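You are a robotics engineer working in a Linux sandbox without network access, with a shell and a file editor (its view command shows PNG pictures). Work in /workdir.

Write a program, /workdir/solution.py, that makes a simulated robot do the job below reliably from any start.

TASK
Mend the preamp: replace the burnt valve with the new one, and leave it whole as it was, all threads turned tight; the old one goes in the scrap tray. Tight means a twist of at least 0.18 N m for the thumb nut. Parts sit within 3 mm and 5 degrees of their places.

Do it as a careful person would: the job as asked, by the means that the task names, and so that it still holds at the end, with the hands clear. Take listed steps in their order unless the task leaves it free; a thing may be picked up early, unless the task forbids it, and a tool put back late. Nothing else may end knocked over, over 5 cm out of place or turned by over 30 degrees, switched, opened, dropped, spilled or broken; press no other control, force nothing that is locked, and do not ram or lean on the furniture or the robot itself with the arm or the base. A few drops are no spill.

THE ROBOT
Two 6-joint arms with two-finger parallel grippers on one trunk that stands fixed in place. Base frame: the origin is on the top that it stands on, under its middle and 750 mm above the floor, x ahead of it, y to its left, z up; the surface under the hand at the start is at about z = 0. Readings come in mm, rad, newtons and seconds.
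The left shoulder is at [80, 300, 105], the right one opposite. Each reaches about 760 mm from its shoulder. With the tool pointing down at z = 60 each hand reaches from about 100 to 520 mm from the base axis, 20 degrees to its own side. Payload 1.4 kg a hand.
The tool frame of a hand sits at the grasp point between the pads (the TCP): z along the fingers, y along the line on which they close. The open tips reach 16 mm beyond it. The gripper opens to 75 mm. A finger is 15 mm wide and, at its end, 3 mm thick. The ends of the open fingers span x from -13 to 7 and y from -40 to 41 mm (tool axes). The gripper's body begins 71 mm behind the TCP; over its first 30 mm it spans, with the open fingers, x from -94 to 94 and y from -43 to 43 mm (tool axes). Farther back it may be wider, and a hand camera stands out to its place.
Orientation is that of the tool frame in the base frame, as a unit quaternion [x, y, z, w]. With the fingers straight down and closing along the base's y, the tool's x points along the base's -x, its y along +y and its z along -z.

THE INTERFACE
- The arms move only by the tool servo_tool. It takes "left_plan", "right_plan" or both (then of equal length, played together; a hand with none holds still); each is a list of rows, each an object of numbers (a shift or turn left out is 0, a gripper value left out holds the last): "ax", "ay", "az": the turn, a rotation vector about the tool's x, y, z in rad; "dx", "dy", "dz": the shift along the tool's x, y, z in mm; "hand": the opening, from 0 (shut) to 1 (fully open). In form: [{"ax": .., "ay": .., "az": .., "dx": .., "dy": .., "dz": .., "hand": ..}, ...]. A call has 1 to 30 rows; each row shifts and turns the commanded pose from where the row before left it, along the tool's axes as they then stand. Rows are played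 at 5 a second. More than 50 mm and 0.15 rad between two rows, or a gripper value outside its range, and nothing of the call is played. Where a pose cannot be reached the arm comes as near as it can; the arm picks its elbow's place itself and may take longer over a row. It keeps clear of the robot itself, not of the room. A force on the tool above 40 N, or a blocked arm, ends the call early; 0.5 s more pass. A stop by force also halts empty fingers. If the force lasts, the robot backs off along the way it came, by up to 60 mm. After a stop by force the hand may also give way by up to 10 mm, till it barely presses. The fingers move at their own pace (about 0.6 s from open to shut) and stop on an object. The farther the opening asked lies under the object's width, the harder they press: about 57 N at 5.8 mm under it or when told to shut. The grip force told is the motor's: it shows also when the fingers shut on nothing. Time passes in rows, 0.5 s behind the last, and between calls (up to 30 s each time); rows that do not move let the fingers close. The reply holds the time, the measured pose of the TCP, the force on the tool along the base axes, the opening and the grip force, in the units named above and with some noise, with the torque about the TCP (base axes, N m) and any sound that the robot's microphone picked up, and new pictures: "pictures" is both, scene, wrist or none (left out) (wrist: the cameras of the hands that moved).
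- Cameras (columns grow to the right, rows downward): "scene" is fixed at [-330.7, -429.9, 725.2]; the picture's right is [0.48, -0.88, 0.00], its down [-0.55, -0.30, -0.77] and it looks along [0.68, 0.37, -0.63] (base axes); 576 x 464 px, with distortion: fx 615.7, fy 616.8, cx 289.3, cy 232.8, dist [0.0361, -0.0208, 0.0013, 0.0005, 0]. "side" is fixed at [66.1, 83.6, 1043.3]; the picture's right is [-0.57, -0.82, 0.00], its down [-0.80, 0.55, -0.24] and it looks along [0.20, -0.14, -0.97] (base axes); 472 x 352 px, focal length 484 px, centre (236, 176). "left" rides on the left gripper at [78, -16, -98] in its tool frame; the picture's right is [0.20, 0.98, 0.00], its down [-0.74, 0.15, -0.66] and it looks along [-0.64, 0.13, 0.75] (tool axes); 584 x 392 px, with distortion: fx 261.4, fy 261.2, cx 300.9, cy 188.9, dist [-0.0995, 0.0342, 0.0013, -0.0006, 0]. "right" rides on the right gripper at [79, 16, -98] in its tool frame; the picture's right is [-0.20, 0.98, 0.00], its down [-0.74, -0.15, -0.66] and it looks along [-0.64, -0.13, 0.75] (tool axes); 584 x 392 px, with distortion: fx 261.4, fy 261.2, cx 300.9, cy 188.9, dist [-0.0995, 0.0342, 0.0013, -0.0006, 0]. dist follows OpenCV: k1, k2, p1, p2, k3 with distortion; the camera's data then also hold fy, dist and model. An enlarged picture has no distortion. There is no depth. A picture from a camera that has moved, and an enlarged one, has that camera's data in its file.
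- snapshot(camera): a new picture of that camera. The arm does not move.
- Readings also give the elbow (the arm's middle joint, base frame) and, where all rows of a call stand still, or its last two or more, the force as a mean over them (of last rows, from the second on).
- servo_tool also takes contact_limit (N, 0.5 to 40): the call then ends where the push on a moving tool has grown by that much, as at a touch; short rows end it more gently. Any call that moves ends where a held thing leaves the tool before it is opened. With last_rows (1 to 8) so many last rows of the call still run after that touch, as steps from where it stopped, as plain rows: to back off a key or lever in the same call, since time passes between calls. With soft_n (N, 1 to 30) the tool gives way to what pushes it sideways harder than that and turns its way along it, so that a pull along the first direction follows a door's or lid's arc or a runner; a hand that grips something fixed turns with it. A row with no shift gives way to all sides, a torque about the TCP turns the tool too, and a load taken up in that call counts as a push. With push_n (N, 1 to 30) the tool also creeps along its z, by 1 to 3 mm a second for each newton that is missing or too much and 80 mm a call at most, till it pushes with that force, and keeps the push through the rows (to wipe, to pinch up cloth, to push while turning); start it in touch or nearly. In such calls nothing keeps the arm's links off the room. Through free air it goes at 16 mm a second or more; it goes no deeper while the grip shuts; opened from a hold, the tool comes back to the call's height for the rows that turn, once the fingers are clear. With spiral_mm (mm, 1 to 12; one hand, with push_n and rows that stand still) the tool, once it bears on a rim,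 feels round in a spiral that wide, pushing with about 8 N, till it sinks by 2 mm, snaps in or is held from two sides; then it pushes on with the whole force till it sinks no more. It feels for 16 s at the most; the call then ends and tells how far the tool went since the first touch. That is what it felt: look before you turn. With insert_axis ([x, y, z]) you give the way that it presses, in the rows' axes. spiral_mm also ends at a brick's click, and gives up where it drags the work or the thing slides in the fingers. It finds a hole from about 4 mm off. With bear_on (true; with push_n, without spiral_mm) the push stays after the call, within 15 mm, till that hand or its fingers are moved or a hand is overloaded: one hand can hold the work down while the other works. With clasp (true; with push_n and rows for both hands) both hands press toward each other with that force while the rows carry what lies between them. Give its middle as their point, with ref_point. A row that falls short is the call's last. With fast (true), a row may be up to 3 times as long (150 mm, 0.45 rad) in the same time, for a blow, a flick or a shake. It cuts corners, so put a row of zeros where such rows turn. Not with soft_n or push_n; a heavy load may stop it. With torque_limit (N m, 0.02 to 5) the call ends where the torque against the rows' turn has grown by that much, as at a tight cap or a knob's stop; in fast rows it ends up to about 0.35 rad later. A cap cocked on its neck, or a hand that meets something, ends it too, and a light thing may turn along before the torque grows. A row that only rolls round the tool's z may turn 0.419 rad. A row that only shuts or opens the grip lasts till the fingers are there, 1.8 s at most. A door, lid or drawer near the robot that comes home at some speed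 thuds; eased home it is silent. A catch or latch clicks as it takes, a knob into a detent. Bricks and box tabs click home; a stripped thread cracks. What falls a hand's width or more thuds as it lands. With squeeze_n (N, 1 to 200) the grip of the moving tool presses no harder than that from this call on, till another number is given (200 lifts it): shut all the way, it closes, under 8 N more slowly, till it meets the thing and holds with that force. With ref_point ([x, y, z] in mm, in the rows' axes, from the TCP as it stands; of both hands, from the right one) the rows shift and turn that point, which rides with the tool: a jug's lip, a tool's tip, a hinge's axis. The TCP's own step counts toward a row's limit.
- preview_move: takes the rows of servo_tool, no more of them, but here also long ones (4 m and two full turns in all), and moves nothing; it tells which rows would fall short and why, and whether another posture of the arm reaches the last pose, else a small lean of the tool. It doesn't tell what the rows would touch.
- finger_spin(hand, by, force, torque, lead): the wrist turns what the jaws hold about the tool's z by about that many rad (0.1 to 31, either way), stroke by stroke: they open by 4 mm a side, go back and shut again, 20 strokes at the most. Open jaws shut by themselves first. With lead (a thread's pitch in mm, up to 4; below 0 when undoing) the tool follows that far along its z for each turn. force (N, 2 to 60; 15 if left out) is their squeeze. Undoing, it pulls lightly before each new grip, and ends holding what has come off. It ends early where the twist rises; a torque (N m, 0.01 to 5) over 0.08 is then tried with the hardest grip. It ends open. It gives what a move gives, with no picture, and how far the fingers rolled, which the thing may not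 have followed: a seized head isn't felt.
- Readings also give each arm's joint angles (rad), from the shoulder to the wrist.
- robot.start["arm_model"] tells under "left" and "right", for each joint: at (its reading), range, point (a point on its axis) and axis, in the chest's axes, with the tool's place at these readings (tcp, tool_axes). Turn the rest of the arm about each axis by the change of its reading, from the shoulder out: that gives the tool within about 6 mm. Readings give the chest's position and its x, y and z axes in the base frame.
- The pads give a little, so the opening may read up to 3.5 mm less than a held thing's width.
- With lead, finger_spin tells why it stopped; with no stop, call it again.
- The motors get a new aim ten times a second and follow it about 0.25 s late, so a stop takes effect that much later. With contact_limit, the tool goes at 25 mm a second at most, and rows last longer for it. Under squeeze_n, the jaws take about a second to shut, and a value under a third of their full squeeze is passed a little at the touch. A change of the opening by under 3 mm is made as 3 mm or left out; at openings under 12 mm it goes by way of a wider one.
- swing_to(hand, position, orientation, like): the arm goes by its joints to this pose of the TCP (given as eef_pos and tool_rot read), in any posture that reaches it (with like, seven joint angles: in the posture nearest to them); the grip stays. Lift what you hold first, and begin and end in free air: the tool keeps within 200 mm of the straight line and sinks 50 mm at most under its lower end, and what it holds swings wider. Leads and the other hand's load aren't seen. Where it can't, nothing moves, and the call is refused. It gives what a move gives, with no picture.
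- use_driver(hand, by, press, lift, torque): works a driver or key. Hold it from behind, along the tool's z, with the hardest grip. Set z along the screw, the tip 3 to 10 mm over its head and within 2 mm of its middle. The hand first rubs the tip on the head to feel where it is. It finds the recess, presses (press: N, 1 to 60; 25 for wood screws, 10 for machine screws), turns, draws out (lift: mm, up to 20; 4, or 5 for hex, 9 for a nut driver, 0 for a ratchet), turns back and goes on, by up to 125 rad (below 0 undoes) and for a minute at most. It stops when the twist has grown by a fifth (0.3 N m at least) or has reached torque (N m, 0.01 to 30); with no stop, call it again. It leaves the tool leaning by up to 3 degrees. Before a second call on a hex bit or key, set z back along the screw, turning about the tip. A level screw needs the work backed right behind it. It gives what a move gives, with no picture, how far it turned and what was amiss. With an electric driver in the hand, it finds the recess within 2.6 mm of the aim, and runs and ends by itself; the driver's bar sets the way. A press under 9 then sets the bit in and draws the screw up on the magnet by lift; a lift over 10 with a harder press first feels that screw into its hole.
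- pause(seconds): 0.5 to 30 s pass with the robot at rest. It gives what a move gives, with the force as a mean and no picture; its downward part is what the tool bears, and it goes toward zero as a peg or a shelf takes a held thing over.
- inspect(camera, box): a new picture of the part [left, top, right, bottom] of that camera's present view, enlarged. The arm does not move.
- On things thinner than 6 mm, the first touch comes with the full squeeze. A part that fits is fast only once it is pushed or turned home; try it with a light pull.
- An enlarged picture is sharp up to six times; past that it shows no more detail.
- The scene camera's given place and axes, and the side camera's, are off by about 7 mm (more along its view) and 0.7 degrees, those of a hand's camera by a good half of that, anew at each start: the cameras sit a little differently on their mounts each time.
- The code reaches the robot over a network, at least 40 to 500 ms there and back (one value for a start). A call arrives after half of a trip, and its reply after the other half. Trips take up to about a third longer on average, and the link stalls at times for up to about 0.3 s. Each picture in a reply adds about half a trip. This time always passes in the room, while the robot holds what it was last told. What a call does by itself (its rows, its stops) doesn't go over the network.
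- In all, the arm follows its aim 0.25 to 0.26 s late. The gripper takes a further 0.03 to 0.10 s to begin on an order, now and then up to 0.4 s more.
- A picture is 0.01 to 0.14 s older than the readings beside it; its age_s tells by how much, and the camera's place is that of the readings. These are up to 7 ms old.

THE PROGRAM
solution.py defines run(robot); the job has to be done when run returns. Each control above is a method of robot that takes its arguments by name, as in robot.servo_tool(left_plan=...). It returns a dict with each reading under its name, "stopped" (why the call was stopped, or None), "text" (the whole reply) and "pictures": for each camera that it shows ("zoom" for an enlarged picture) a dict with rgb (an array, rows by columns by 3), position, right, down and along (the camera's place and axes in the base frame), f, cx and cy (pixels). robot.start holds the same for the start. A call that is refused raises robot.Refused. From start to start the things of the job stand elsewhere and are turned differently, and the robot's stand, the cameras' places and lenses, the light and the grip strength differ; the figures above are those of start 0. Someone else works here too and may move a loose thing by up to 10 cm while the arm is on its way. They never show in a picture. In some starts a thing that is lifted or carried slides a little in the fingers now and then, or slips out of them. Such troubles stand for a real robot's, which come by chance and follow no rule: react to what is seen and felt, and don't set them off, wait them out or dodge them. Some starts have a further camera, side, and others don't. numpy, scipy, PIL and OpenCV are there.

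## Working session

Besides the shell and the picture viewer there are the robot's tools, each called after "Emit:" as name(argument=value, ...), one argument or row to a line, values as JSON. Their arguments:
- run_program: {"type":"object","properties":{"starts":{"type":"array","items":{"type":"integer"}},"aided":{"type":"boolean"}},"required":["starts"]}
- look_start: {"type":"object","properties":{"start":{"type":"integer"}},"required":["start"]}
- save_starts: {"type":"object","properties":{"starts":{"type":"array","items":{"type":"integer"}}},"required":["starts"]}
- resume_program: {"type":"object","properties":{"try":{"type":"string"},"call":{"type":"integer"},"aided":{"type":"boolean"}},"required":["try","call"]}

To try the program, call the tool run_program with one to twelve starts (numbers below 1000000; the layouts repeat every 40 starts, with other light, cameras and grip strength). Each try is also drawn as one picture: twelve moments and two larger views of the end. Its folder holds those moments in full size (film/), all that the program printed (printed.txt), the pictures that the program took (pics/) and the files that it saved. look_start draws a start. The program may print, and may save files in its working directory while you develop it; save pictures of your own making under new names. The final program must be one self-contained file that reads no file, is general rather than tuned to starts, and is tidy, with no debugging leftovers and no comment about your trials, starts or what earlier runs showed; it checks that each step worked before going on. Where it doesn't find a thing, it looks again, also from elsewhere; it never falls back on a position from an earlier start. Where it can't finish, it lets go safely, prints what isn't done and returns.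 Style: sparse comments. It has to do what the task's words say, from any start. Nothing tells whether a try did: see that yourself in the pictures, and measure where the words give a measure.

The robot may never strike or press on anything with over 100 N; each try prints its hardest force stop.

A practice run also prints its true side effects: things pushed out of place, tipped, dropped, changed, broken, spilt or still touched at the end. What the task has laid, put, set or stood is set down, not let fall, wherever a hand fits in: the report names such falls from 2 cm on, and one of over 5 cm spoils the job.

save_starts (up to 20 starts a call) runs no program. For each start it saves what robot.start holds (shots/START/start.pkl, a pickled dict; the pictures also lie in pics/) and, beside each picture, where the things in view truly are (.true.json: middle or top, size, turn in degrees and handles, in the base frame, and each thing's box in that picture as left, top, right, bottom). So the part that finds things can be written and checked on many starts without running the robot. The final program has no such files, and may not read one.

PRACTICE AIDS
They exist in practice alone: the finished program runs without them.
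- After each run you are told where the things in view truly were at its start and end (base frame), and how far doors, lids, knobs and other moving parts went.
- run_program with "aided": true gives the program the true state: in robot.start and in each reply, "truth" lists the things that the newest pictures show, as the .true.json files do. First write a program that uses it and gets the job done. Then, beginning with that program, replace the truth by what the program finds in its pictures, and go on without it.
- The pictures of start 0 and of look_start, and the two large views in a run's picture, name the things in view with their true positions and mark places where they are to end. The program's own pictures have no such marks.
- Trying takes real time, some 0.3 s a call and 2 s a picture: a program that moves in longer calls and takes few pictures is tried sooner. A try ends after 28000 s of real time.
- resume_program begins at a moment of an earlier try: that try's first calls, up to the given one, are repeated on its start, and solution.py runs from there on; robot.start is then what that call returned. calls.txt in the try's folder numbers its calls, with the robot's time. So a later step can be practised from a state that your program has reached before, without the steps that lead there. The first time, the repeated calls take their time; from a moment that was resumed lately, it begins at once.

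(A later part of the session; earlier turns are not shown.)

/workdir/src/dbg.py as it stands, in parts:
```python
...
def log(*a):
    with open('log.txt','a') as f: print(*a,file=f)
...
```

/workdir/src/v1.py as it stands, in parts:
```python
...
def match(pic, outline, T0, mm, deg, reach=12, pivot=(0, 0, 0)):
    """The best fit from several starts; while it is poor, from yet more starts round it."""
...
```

```bash
cd /workdir && cat src/dbg.py src/e7.py src/e8.py t_id.py fake.py dv.py ed.py mk.sh
```

```text
# ---- development only
import pickle,time,os,json
np.set_printoptions(precision=2,suppress=True,linewidth=220)
T00=time.time()
def log(*a):
    with open('log.txt','a') as f: print(*a,file=f)
_call=Arm.call
NCALL=[0]
def _dcall(self,name,**kw):
    r=_call(self,name,**kw);NCALL[0]+=1
    extra=[l for l in r['text'].split('\n') if not l.startswith(('left_','right_','t:','chest','left joints','right joints','stops so far'))]
    o=' '.join(f"{k[:5]}={len(v) if k.endswith('plan') else v}" for k,v in kw.items() if v is not False)
    if self.side+'_width' in r: log(' ',NCALL[0],o,'t',r['t'],'rt %d'%(time.time()-T00),self.tool[:3,3].round(1),'F',self.read('contact_force'),'T',self.read('ft_torque'),'w',self.width,self.read('finger_force'),'lag',np.degrees(self.aim-self.q).round(1),r['stopped'] or '',extra or '')
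    if self.side+'_width' in r:
        with open('calls.jsonl','a') as f: f.write(json.dumps(dict(n=NCALL[0],side=self.side,q=self.q.tolist(),aim=self.aim.tolist(),F=self.read('contact_force').tolist(),T=self.read('ft_torque').tolist(),cut=bool(r['stopped'])))+'\n')
    return r
Arm.call=_dcall
_pic=Arm.picture
TAG=[''];NPIC=[0]
def _dpic(self,box=None):
    p=_pic(self,box);NCALL[0]+=1
    d={k:v for k,v in p.__dict__.items()}
    d['rgb']=cv2.imencode('.png',p.rgb.astype(np.uint8))[1];d['hidden']=cv2.imencode('.png',p.hidden)[1]
    p.index=NPIC[0];NPIC[0]+=1
    with open('pics.pkl','ab') as f: pickle.dump(dict(tag=TAG[0],pic=d,side=self.side,q=self.q,offset=self.offset.copy(),mount=self.mount,tool=self.tool,width=self.width,call=NCALL[0]),f)
    return p
Arm.picture=_dpic
def note(pic,name,T,outline=None):
    with open('fits.pkl','ab') as f: pickle.dump((pic.index,name,(T,outline(inv(T)[:3,3]) if outline else None),cv2.imencode('.png',pic.hidden)[1]),f)
def tru(arm,names=('thumb nut','valve cage','valve','burnt valve','preamp','valve holder','scrap tray'),camera='scene'):
    r=arm.robot.snapshot(camera=camera);NCALL[0]+=1
    log('  TRUTH',[(t['name'],t['centre'],t['yaw'],t['tilt']) for t in r.get('truth',[]) if t['name'] in names])
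class _P(pickle.Pickler):
    def persistent_id(self,o):
        if o is self.robot: return 'robot'
        if isinstance(o,type) and globals().get(o.__name__) is o: return o.__name__
class _U(pickle.Unpickler):
    def persistent_load(self,k): return self.robot if k=='robot' else globals()[k]
def _flat(o,seen):
    if type(o).__name__ in ('Job','Arm','Picture','Thing','Box','Cylinder','Placed','Ring','Lathe') :
        if id(o) in seen: return ('@ref',id(o))
        seen[id(o)]=1
        return ('@obj',id(o),type(o).__name__,{k:_flat(v,seen) for k,v in o.__dict__.items() if k!='robot'})
    if isinstance(o,list): return [_flat(v,seen) for v in o]
    if isinstance(o,dict): return {k:_flat(v,seen) for k,v in o.items() if k not in('pictures','truth')}
    return o
def _unflat(o,seen,robot):
    if isinstance(o,tuple) and o and isinstance(o[0],str) and o[0]=='@ref': return seen[o[1]]
    if isinstance(o,tuple) and o and isinstance(o[0],str) and o[0]=='@obj':
        x=object.__new__(globals()[o[2]]);seen[o[1]]=x;x.robot=robot
        x.__dict__.update({k:_unflat(v,seen,robot) for k,v in o[3].items()});return x
    if isinstance(o,list): return [_unflat(v,seen,robot) for v in o]
    if isinstance(o,dict): return {k:_unflat(v,seen,robot) for k,v in o.items()}
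    return o
def checkpoint(job,name):
    TAG[0]=name;log('CHECK',name,'call',NCALL[0])
    pickle.dump((_flat(job,{}),NCALL[0]),open(f'ck_{name}.pkl','wb'))
def restore(robot,path):
    o,NCALL[0]=pickle.load(open(path,'rb'));job=_unflat(o,{},robot)
    job.right.readings=job.left.readings
    return job
def guarded(f):
    def run(robot):
        try: f(robot)
        except Exception as e:
            import traceback;log(traceback.format_exc());print('EXC',repr(e)[:150])
    return run
@guarded
def run(robot):
    job=Job(robot);R,L=job.right,job.left
    job.survey();checkpoint(job,'nut0')
    job.attempt(R,job.remove_nut,0);checkpoint(job,'nut1')
    job.attempt(R,job.remove_nut,1);checkpoint(job,'cage')
    job.attempt(R,job.remove_cage);checkpoint(job,'open')
    job.attempt(R,job.scrap_old);checkpoint(job,'laid')
    job.attempt(L,job.plug_in);checkpoint(job,'plugged')
    job.attempt(R,job.refit_cage);checkpoint(job,'caged')
    job.attempt(R,job.refit_nut,1);checkpoint(job,'tight1')
    job.attempt(R,job.refit_nut,0);checkpoint(job,'tight0')
    job.withdraw(R)
def truths(arm,name):
    out={}
    for cam in (arm.side,'scene'):
        for t in arm.robot.snapshot(camera=cam).get('truth',[]):
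            if name in t['name']: out[tuple(t['centre'])]=t
    return list(out.values())
def drop_and_look(job,arm,thing,name,zoom):
    p0=thing.T[:3,3].copy();r=arm.grip(50);r2=arm.call('pause',seconds=3)
    thing.on=thing.at=None
    ts=[t for t in truths(arm,name) if t['centre'][2]<119 or t['tilt']>5]
    ts=[t for t in ts if not any(norm(np.array(t['centre'])-k)<3 for k in KNOWN)]
    print('DROP',name,p0.round(),[(t['name'],t['centre'],t['yaw'],t['tilt']) for t in ts],[l for x in (r,r2) for l in x['text'].split('\n') if 'heard' in l])
    if not ts or ts[0]['centre'][2]<-20: return
    t=min(ts,key=lambda t:norm((np.array(t['centre'])-p0)[:2]));c=np.array(t['centre']);KNOWN.append(c)
    job.back_off(arm)
    for shift in ((0,0,0),(30,-50,0)):
        job.travel(arm,job.vantage(arm,c+shift+np.array([(x,y,0) for x in(-30,30) for y in(-30,30)])))
        a=arm.masked(arm.picture());note(a,'none',np.eye(4))
        b=arm.masked(arm.picture(arm.box(apply(inv(arm.camera),c),zoom)));note(b,'none',np.eye(4))
        log('SHOT',a.index,b.index,json.dumps(t))
KNOWN=[]
@guarded
def run(robot):
    job=Job(robot);R,L=job.right,job.left
    rng=np.random.default_rng(int(robot.start['right_eef_pos'][0]*1000+robot.start['left_eef_pos'][2]*77))
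    job.survey()
    job.burnt=0
    job.withdraw(R)
    job.take_new();job.in_hand(L,job.new)
    p=job.new.T[:3,3]
    job.travel(L,pose((rng.uniform(-30,30),rng.uniform(-150,-70),rng.uniform(0,80)))@L.tool)
    KNOWN.extend(np.array(t['centre']) for t in truths(L,'valve') if t['centre'][1]<-40 or t['name']!='valve' and 'new' not in t['name'])
    drop_and_look(job,L,job.new,'valve',2)
from dv import *
import re,json,time
def identify(close,cam,thing,p,levels):
    view=inv(cam);outline=shape(thing.details);fits=[];ray=p-cam[:3,3]
    for rest in thing.rests(30):
      for h in levels:
        w=apply(rest,thing.waist);q=cam[:3,3]+ray*(w[2]+h-cam[2,3])/ray[2]
        T=search(close,cam,outline,[pose(q-w)@rest],1,3.0)[0]
        fits.append(fit(close,outline,view@T,15,(6,6,0.1),thing.waist,(10,8,6,4,3,2,2)))
    return sorted(fits,key=lambda f:-f.count*f.share),outline
ims=[]
for d in sorted(glob.glob('runs/%s*'%sys.argv[1])):
    L=load(d[5:])
    for i,j,t in re.findall(r'SHOT (\d+) (\d+) (.*)',open(d+'/log.txt').read()):
        t=json.loads(t);e=L[int(i)];cam=e['tool']@e['mount'];pic=getpic(e);close=getpic(L[int(j)]);c=np.array(t['centre'])
        thing=thumb_nut(None,None) if 'nut' in t['name'] else valve('v',None,None)
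        t0=time.time();ranks=[]
        rests=[pose(c*(1,1,0)+(40,-20,h))@T for T in thing.rests(60 if 'nut' in t['name'] else 30) for h in (0,36)]
        ray=lambda T:unit(apply(T,thing.waist)-cam[:3,3])
        for o in (thing.solids,thing.details):
          C=distinct(search(pic,cam,shape(o),rests,5,4.),12,lambda T,U:norm(ray(T)-ray(U))>0.1)
          k=[norm(ray(T)-unit(c-cam[:3,3]))<0.13 for T in C];ranks.append(k.index(True) if any(k) else None)
        t1=time.time()
        s='%s:%s true z%d tilt %d'%(d[14:],i,c[2],t['tilt'])
        if not any(k): print(s,ranks,'NOT FOUND');continue
        p=apply(C[k.index(True)],thing.waist);F,out=identify(close,cam,thing,p,(0,36));tilt=lambda f:np.degrees(np.arccos((cam@f.T)[2,2]))
        b=F[0];o=[f for f in F if abs(tilt(f)-tilt(b))>20 or (f.T[:3,2]@b.T[:3,2])<0.7][0]
        print(s,ranks,'z%d'%p[2],'| best tilt %d %.2f/%d'%(tilt(b),b.share,b.count),(apply(cam@b.T,thing.waist)-c).round(),'| next %d %.2f/%d'%(tilt(o),o.share,o.count),'%.1fs %.1fs'%(t1-t0,time.time()-t1))
        ims.append(crop(draw(close,out,b.T,2),close,b.T,thing.waist,70 if 'nut' in t['name'] else 90,2))
cv2.imwrite('v/%s.png'%sys.argv[1],mont(ims,6 if len(ims)>8 else 4))
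"""kinematic stand-in: perfect arm, blank pictures; for catching slips of the pen"""
import pickle,sys,os
from tr import truth
os.makedirs('/tmp/fk',exist_ok=True)
src=open('/workdir/solution.py').read();os.chdir('/tmp/fk')
for f in os.listdir('.'):os.remove(f)
exec(src.replace('- low > 5','- low > 500'))
class Fake:
    class Refused(Exception):pass
    def __init__(s,n): s.start=pickle.load(open(f'/workdir/shots/{n}/start.pkl','rb'));s.n=n
    def snapshot(s,camera,box=None): return dict(pictures={camera:s.start['pictures'][camera]})
    inspect=snapshot
CMD={};ROWS=[0];JOB=[None]
def _call(self,name,**o):
    T=CMD.setdefault(id(self),self.forward(self.q));q=self.q;off=self.offset;self.offset=0*off
    rows=o.get(self.side+'_plan',[]);assert name!='servo_tool' or 0<len(rows)<=30;ROWS[0]+=len(rows)+3
    for r in rows:
        g=lambda ks:np.array([r.get(k,0) for k in ks]);d,a=g(('dx','dy','dz')),g(('ax','ay','az'));p=3 if o.get('fast') else 1
        assert norm(d)<=50*p and norm(a)<=.15*p,(d,a)
        T=T@pose(d,a)
        if 'hand' in r:self.readings[self.side+'_width']=max(r['hand']*75,55 if norm((JOB[0].cage.T@pose(Z*46)-self.tool)[:2,3])<15 else 26)
    if rows:q=self.aim.copy()
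    self.offset=off;CMD[id(self)]=T;qq=self.read('joint angles');qq[self.used]=q;self.readings[self.side+'_joint angles']=qq
    self.readings[self.side+'_ft_torque']=[0,0,3]
    return dict(stopped='torque' if 'torque_limit' in o and not o.get('fast') else None,text='click')
Arm.call=_call;Arm.led=lambda s,p:p
match=lambda pic,o,T0,*a:(o(inv(T0)[:3,3]),Fit(T0,1.,99))[1]
Arm.calibrate=lambda *a:0
Job.seek=lambda *a:True
_stripe=stripe;stripe=lambda *a:(_stripe(*a),np.eye(4))[1]
def _survey(job):
    JOB[0]=job;T=truth(job.right.robot.n)
    for th,name,alt in((job.preamp,'preamp',0),(job.tray,'scrap tray',(300,-380)),(job.holder,'valve holder',(290,190))):
        t=[t for t in T if t['name']==name];th.at=pose(t[0]['centre'][:2]+[0],Z*rad(t[0]['yaw'])) if t else pose((*alt,0),-Z*1.57)
    job.right.move(hand_pose((200,-200,168),rad(20)));job.withdraw(job.left);job.burnt=int(os.environ.get('B',0))
    print('--',job.right.robot.n,job.preamp.T[:2,3],np.degrees(yaw_of(job.preamp.T)))
Job.survey=_survey
if __name__=='__main__':
    SHOW=os.environ.get('SHOW','spot,choose').split(',')
    log=lambda *a:print(*a) if a[0] in SHOW or str(a[0]).startswith('Trace') else None
    for n in map(int,sys.argv[1:]):
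        t=time.time();ROWS[0]=0;run(Fake(n));print('cpu %.0f s, robot %.0f s'%(time.time()-t,ROWS[0]/5))
import pickle,glob,sys
exec(open('/workdir/src/v1.py').read()+open('/workdir/src/a1.py').read()+open('/workdir/src/j1.py').read())
log=lambda *a:None
from mont import mont
np.set_printoptions(precision=2,suppress=True,linewidth=170)
def toolpose(rd,side):
    T=np.eye(4);T[:3,:3]=Rotation.from_quat(rd[side+'_tool_rot']).as_matrix();T[:3,3]=rd[side+'_eef_pos'];return T
def draw(pic,outline,T,sc=2,im=None,gamma=0.7):
    if im is None:
        im=cv2.resize(((pic.rgb[:,:,::-1]/255)**gamma*255).astype(np.uint8),None,fx=sc,fy=sc,interpolation=cv2.INTER_CUBIC)
    rows,uv,n=in_picture(pic,outline(inv(T)[:3,3]),T)
    if len(rows)==0: return im
    o,c=seek_edges(pic,rows,uv,n,2)
    for p,a,b in zip(uv,o,c):
        q=((p+0.5)*sc-0.5)*16
        cv2.circle(im,(int(q[0]),int(q[1])),16,(0,255,0) if abs(a)<1 and b>0.15 else (0,0,255),-1,cv2.LINE_AA,4)
    return im
def logs(pat): return pickle.load(open(glob.glob(f'/workdir/runs/{pat}/log.pkl')[0],'rb'))
NOM={'right':pose([78.6,16.3,-98.3],rad([-29.51,-36.24,96.81])),'left':pose([78.6,-16.3,-98.7],rad([-34.34,-27.98,74.72]))}
_V,_G=pickle.load(open('/workdir/fing.pkl','rb'))
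def mount(side,s):
    x=[g[2] for g in _G if g[:2]==(side,s)][0];return NOM[side]@pose(x[:3],x[3:])
def hide_hand(pic,M,w,side):
    m=np.array([1,1 if side=='right' else -1,1])
    for a,sg in((_V[:7],-1),(_V[7:14],1)):
        for idx in ((2,3,4,5,6),(0,1,2,6)):
            pic.hide(apply(inv(M),(np.vstack([a[list(idx)]]+([[[7,0,-70],[-45,0,-70],[6,sg*25,-72]]] if 0 in idx else [[[7,0,-13]]]))+sg*Y*w/2)*m))
    pic.hide(apply(inv(M),np.array([[7,-62,-64],[7,0,-64],[0,62,-70],[25,62,-100],[25,-62,-100]])*m))
def truth_pose(tr,name='preamp'):
    t=[t for t in tr if t['name']==name][0];return pose(t['centre'][:2]+[0],Z*rad(t['yaw']))
def bundle(views,make,p,sig,reaches=(4,3,2,2),pose_sig=(5,2),verbose=True):
    """views: [pics,T]; make(p)->solids,screens"""
    p=np.array(p,float);p0=p.copy();sig=np.array(sig,float);n=len(p)
    for reach in reaches:
        H=np.diag(1/sig**2);g=-(p-p0)/sig**2;keep=[];allr=[]
        for v in views:
            T=v[1];eye=inv(T)[:3,3];sol,scr=make(p)
            base=[s.outline(eye) for s in sol]
            vis=np.concatenate([~blocked(b[:,:3],eye,[o for o in list(sol)+list(scr) if o is not s]) for b,s in zip(base,sol)])
            rows=np.vstack(base);dP=[]
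            for k in range(n):
                for h in (1e-3,-1e-3):
                    pp=p.copy();pp[k]+=h;r2=np.vstack([s.outline(eye) for s in make(pp)[0]])
                    if r2.shape==rows.shape:dP.append((r2[:,:3]-rows[:,:3])/h);break
                else:dP.append(0*rows[:,:3])
            JJ=[];oo=[];cc=[]
            for pic in v[0]:
                r,uv,nn=in_picture(pic,np.c_[rows,np.arange(len(rows))][vis],T);idx=r[:,12].astype(int);r=r[:,:12]
                if len(r)==0:continue
                o,c=seek_edges(pic,r,uv,nn,reach)
                J=[((pic.project(apply(T,r[:,:3]+0.01*d[idx]))-uv)*nn).sum(1)/0.01 for d in dP]
                J+=[((pic.project(apply(T@pose(d[:3],d[3:]),r[:,:3]))-uv)*nn).sum(1)/d.sum() for d in np.diag([.01]*3+[1e-4]*3)]
                JJ.append(np.array(J).T);oo.append(o);cc.append(c)
            J=np.vstack(JJ);o=np.concatenate(oo);c=np.concatenate(cc)
            w=c/(1+(o/(reach/3))**2)**2;allr.append(o[c>.3])
            A=J.T@(J*w[:,None]);b=J.T@(w*o)
            Ai=np.linalg.inv(A[n:,n:]+np.diag(1/np.r_[[pose_sig[0]]*3,[rad(pose_sig[1])]*3]**2))
            H+=A[:n,:n]-A[:n,n:]@Ai@A[n:,:n];g+=b[:n]-A[:n,n:]@Ai@b[n:];keep.append((Ai,A[n:,:n],b[n:]))
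        d=np.linalg.solve(H,g);p+=d
        for v,(Ai,B,b) in zip(views,keep):
            x=Ai@(b-B@d);v[1]=v[1]@pose(x[:3],x[3:])
    if verbose:print('mad',np.median(np.abs(np.concatenate(allr))),'\n',p,'\n',np.sqrt(np.diag(np.linalg.inv(H)))*0.3)
    return p
def onplane(pic,T,uv,z):
    C=inv(T);d=pic.rays(uv)@C[:3,:3].T;return C[:3,3]+d*((z-C[2,3])/d[:,2])[:,None]
import viewlog
def getpic(e):
    p=object.__new__(Picture);p.__dict__.update(e['pic']);p.rgb=cv2.imdecode(e['pic']['rgb'],1).astype(np.float32);p.hidden=cv2.imdecode(e['pic']['hidden'],0);return p
def load(pat):
    L=viewlog.load(pat)
    return L
def crop(im,pic,T,P,half,sc):
    u,v=(pic.project(apply(T,P))*sc).astype(int);h=int(half*sc)
    im=cv2.copyMakeBorder(im,h,h,h,h,cv2.BORDER_CONSTANT);return im[v:v+2*h,u:u+2*h]
def sub(path,*pairs):
    s=open(path).read()
    for a,b in zip(pairs[::2],pairs[1::2]):
        assert s.count(a)==1,(s.count(a),a)
        s=s.replace(a,b)
    open(path,'w').write(s)
def between(path,a,b,new):
    s=open(path).read();i=s.index(a);j=s.index(b,i+1) if b else len(s)
    open(path,'w').write(s[:i]+new+s[j:])
cat src/v1.py src/a1.py src/dbg.py src/j1.py src/$1.py > solution.py; python3 -m py_compile solution.py; date
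```

```bash
cd /workdir && cat > t_stat.py <<'E'
import glob,re,sys,numpy as np,collections,json
D=collections.defaultdict(list)
for d in sorted(glob.glob('runs/%s*'%sys.argv[1])):
    for l in open(d+'/log.txt'):
        m=re.match(r'see (.*) (left|right) \d+ ([\d.]+) (\d+)',l)
        if m: D['see '+m[1]+' '+m[2]].append((float(m[3]),int(m[4])))
        m=re.match(r'in hand (.*) \d+ (\d+) ([\d.]+) (\d+) \[',l)
        if m: D['hand '+m[1]+' '+m[2]].append((float(m[3]),int(m[4])))
        m=re.match(r'measure (.*) \d+ ([\d.]+) (\d+) \[',l)
        if m: D['meas '+m[1]].append((float(m[2]),int(m[3])))
for k,v in sorted(D.items()):
    v=np.array(v);print('%-28s n=%4d share'%(k,len(v)),np.percentile(v[:,0],[0,2,10,50]).round(2),'count',np.percentile(v[:,1],[0,2,10,50]).round())
E
python3 t_stat.py 016; grep -h "^push\|^measure new valve" runs/016*/log.txt | cut -c1-110 | head -50; grep -h "^choose" runs/016*/log.txt | python3 -c "
import sys,re
print([min(map(float,re.findall(r'[\d.]+',l))) for l in sys.stdin])"
```

```text
hand cage 10                 n= 123 share [0.82 0.89 0.93 0.99] count [35. 43. 48. 62.]
hand new valve 10            n=  81 share [0.77 0.79 0.87 0.91] count [36. 37. 41. 43.]
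hand new valve 40            n=  17 share [0.43 0.43 0.45 0.61] count [21. 21. 22. 30.]
hand thumb nut 10            n= 173 share [0.87 0.89 0.92 0.97] count [33. 35. 36. 38.]
hand valve 10                n=  28 share [0.81 0.81 0.83 0.91] count [38. 39. 40. 43.]
hand valve 40                n=   8 share [0.76 0.76 0.77 0.81] count [35. 35. 36. 38.]
meas cage                    n=  13 share [0.99 0.99 0.99 1.  ] count [76. 76. 78. 80.]
meas new valve               n=  24 share [0.09 0.42 0.81 0.85] count [ 5. 23. 44. 47.]
meas thumb nut               n= 375 share [0.11 0.54 0.62 0.82] count [ 7. 35. 40. 53.]
see cage right               n=  36 share [0.81 0.82 0.84 0.96] count [65. 66. 71. 80.]
see preamp left              n=  98 share [0.77 0.82 0.83 0.88] count [ 86.  86. 117. 130.]
see preamp right             n= 651 share [0.16 0.78 0.84 0.91] count [  6.  34.  43. 170.]
see scrap tray right         n=  12 share [0.94 0.94 0.94 0.95] count [66. 67. 71. 78.]
see thumb nut right          n=  75 share [0.32 0.71 0.79 0.91] count [21. 46. 51. 59.]
see valve holder left        n=  48 share [0.77 0.78 0.81 0.86] count [70. 71. 74. 96.]
measure new valve 40 0.84 46 [ 0.3  -0.19 19.96] [-0.25  0.03 -0.  ]
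push 25 [-14.63  -0.68  52.29] [-0.33  0.32 -0.05]
measure new valve 61 0.85 46 [-14.76  -0.65  53.29] [ 0.04 -0.29  0.01]
measure new valve 40 0.89 49 [ 0.13 -0.04 19.94] [-0.25  0.3   0.  ]
push 25 [-14.81  -0.73  52.51] [-0.27  0.34 -0.01]
measure new valve 60 0.85 46 [-14.43  -0.33  52.44] [-0.16  0.13  0.08]
measure new valve 40 0.80 44 [-0.14 -0.1  19.94] [-0.11 -0.21  0.  ]
push 25 [-14.27  -0.46  52.1 ] [-0.12 -0.28  0.01]
measure new valve 58 0.85 47 [-14.42  -0.55  52.13] [-0.06  0.44  0.  ]
measure new valve 40 0.84 47 [ 0.17 -0.13 19.97] [-0.14 -0.24  0.  ]
push 25 [-14.62  -0.65  52.07] [-0.44  0.61 -0.05]
measure new valve 58 0.91 50 [-14.39  -0.79  53.  ] [0.07 0.34 0.  ]
measure new valve 40 0.85 47 [-0.12 -0.32 20.01] [-0.48  0.37  0.  ]
push 36 [-16.8   -1.29  49.56] [-0.45 -0.49  0.26]
measure new valve 69 0.09 5 [-15.99  -0.42  50.49] [ 0.   -0.    0.29]
measure new valve 41 0.86 48 [ 0.09 -0.12 19.95] [-0.3   0.08  0.  ]
push 25 [-14.23  -0.26  51.46] [-0.86  1.14  0.05]
measure new valve 67 0.84 46 [-14.49  -0.51  52.26] [0.   0.3  0.04]
measure new valve 42 0.89 49 [ 0.1  -0.18 19.95] [-0.28  0.19  0.  ]
push 25 [-14.82  -0.78  52.45] [-0.42  0.47 -0.06]
measure new valve 68 0.87 47 [-14.7   -0.85  53.2 ] [-0.09 -0.01 -0.07]
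measure new valve 40 0.86 48 [ 0.18 -0.19 19.93] [-0.16  0.26  0.  ]
push 25 [-14.76  -0.71  52.4 ] [-0.38  0.47  0.09]
measure new valve 56 0.89 48 [-14.7   -0.79  52.78] [-0.01 -0.06  0.04]
measure new valve 40 0.86 48 [ 0.37 -0.13 19.97] [-0.36 -0.38  0.  ]
push 25 [-15.01  -0.9   52.77] [-0.19 -0.2   0.01]
measure new valve 54 0.85 45 [-14.86  -0.98  53.44] [ 0.2  -0.45  0.01]
measure new valve 40 0.84 47 [ 0.13 -0.16 19.95] [-0.18  0.16  0.  ]
push 25 [-14.48  -0.57  51.93] [-0.56  0.73 -0.15]
measure new valve 60 0.85 47 [-14.5   -0.64  52.54] [-0.09 -0.06 -0.27]
measure new valve 43 0.80 44 [ 0.09 -0.16 19.96] [-0.22  0.11  0.  ]
push 25 [-14.64  -0.67  52.16] [-0.58  0.76  0.03]
measure new valve 63 0.93 51 [-14.62  -0.68  52.62] [-0.11  0.13 -0.09]
measure new valve 41 0.88 49 [-0.1  -0.3  19.91] [-0.03 -0.32  0.  ]
push 25 [-14.66  -0.72  52.33] [-0.49  0.56  0.14]
measure new valve 61 0.87 47 [-14.69  -0.73  53.01] [-0.22  0.07  0.08]
[0.0, 0.0, 0.2, 0.0, 0.0, 0.0, 0.0, 0.0, 0.2, 0.2, 0.1, 0.0, 0.0, 0.0, 0.0, 0.2, 0.1, 0.0, 0.0, 0.0, 0.0, 0.2, 0.0, 0.0, 0.0, 0.0, 0.0, 0.2, 0.0, 0.0, 0.0, 0.0, 0.0, 0.2, 0.0, 0.0, 0.0, 0.0, 0.0, 0.2, 0.0, 0.0, 0.0, 0.0, 0.0, 0.2, 0.0, 0.0, 0.0, 0.0, 0.0, 0.2, 0.1, 0.0, 0.0, 0.0, 0.0, 0.2, 0.0, 0.0, 0.0, 17.0, 14.1, 14.1, 14.1, 0.0, 0.0, 0.2, 0.0, 0.2, 0.0, 0.2, 0.0, 0.2, 0.2, 0.0, 0.0, 1.8]
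```

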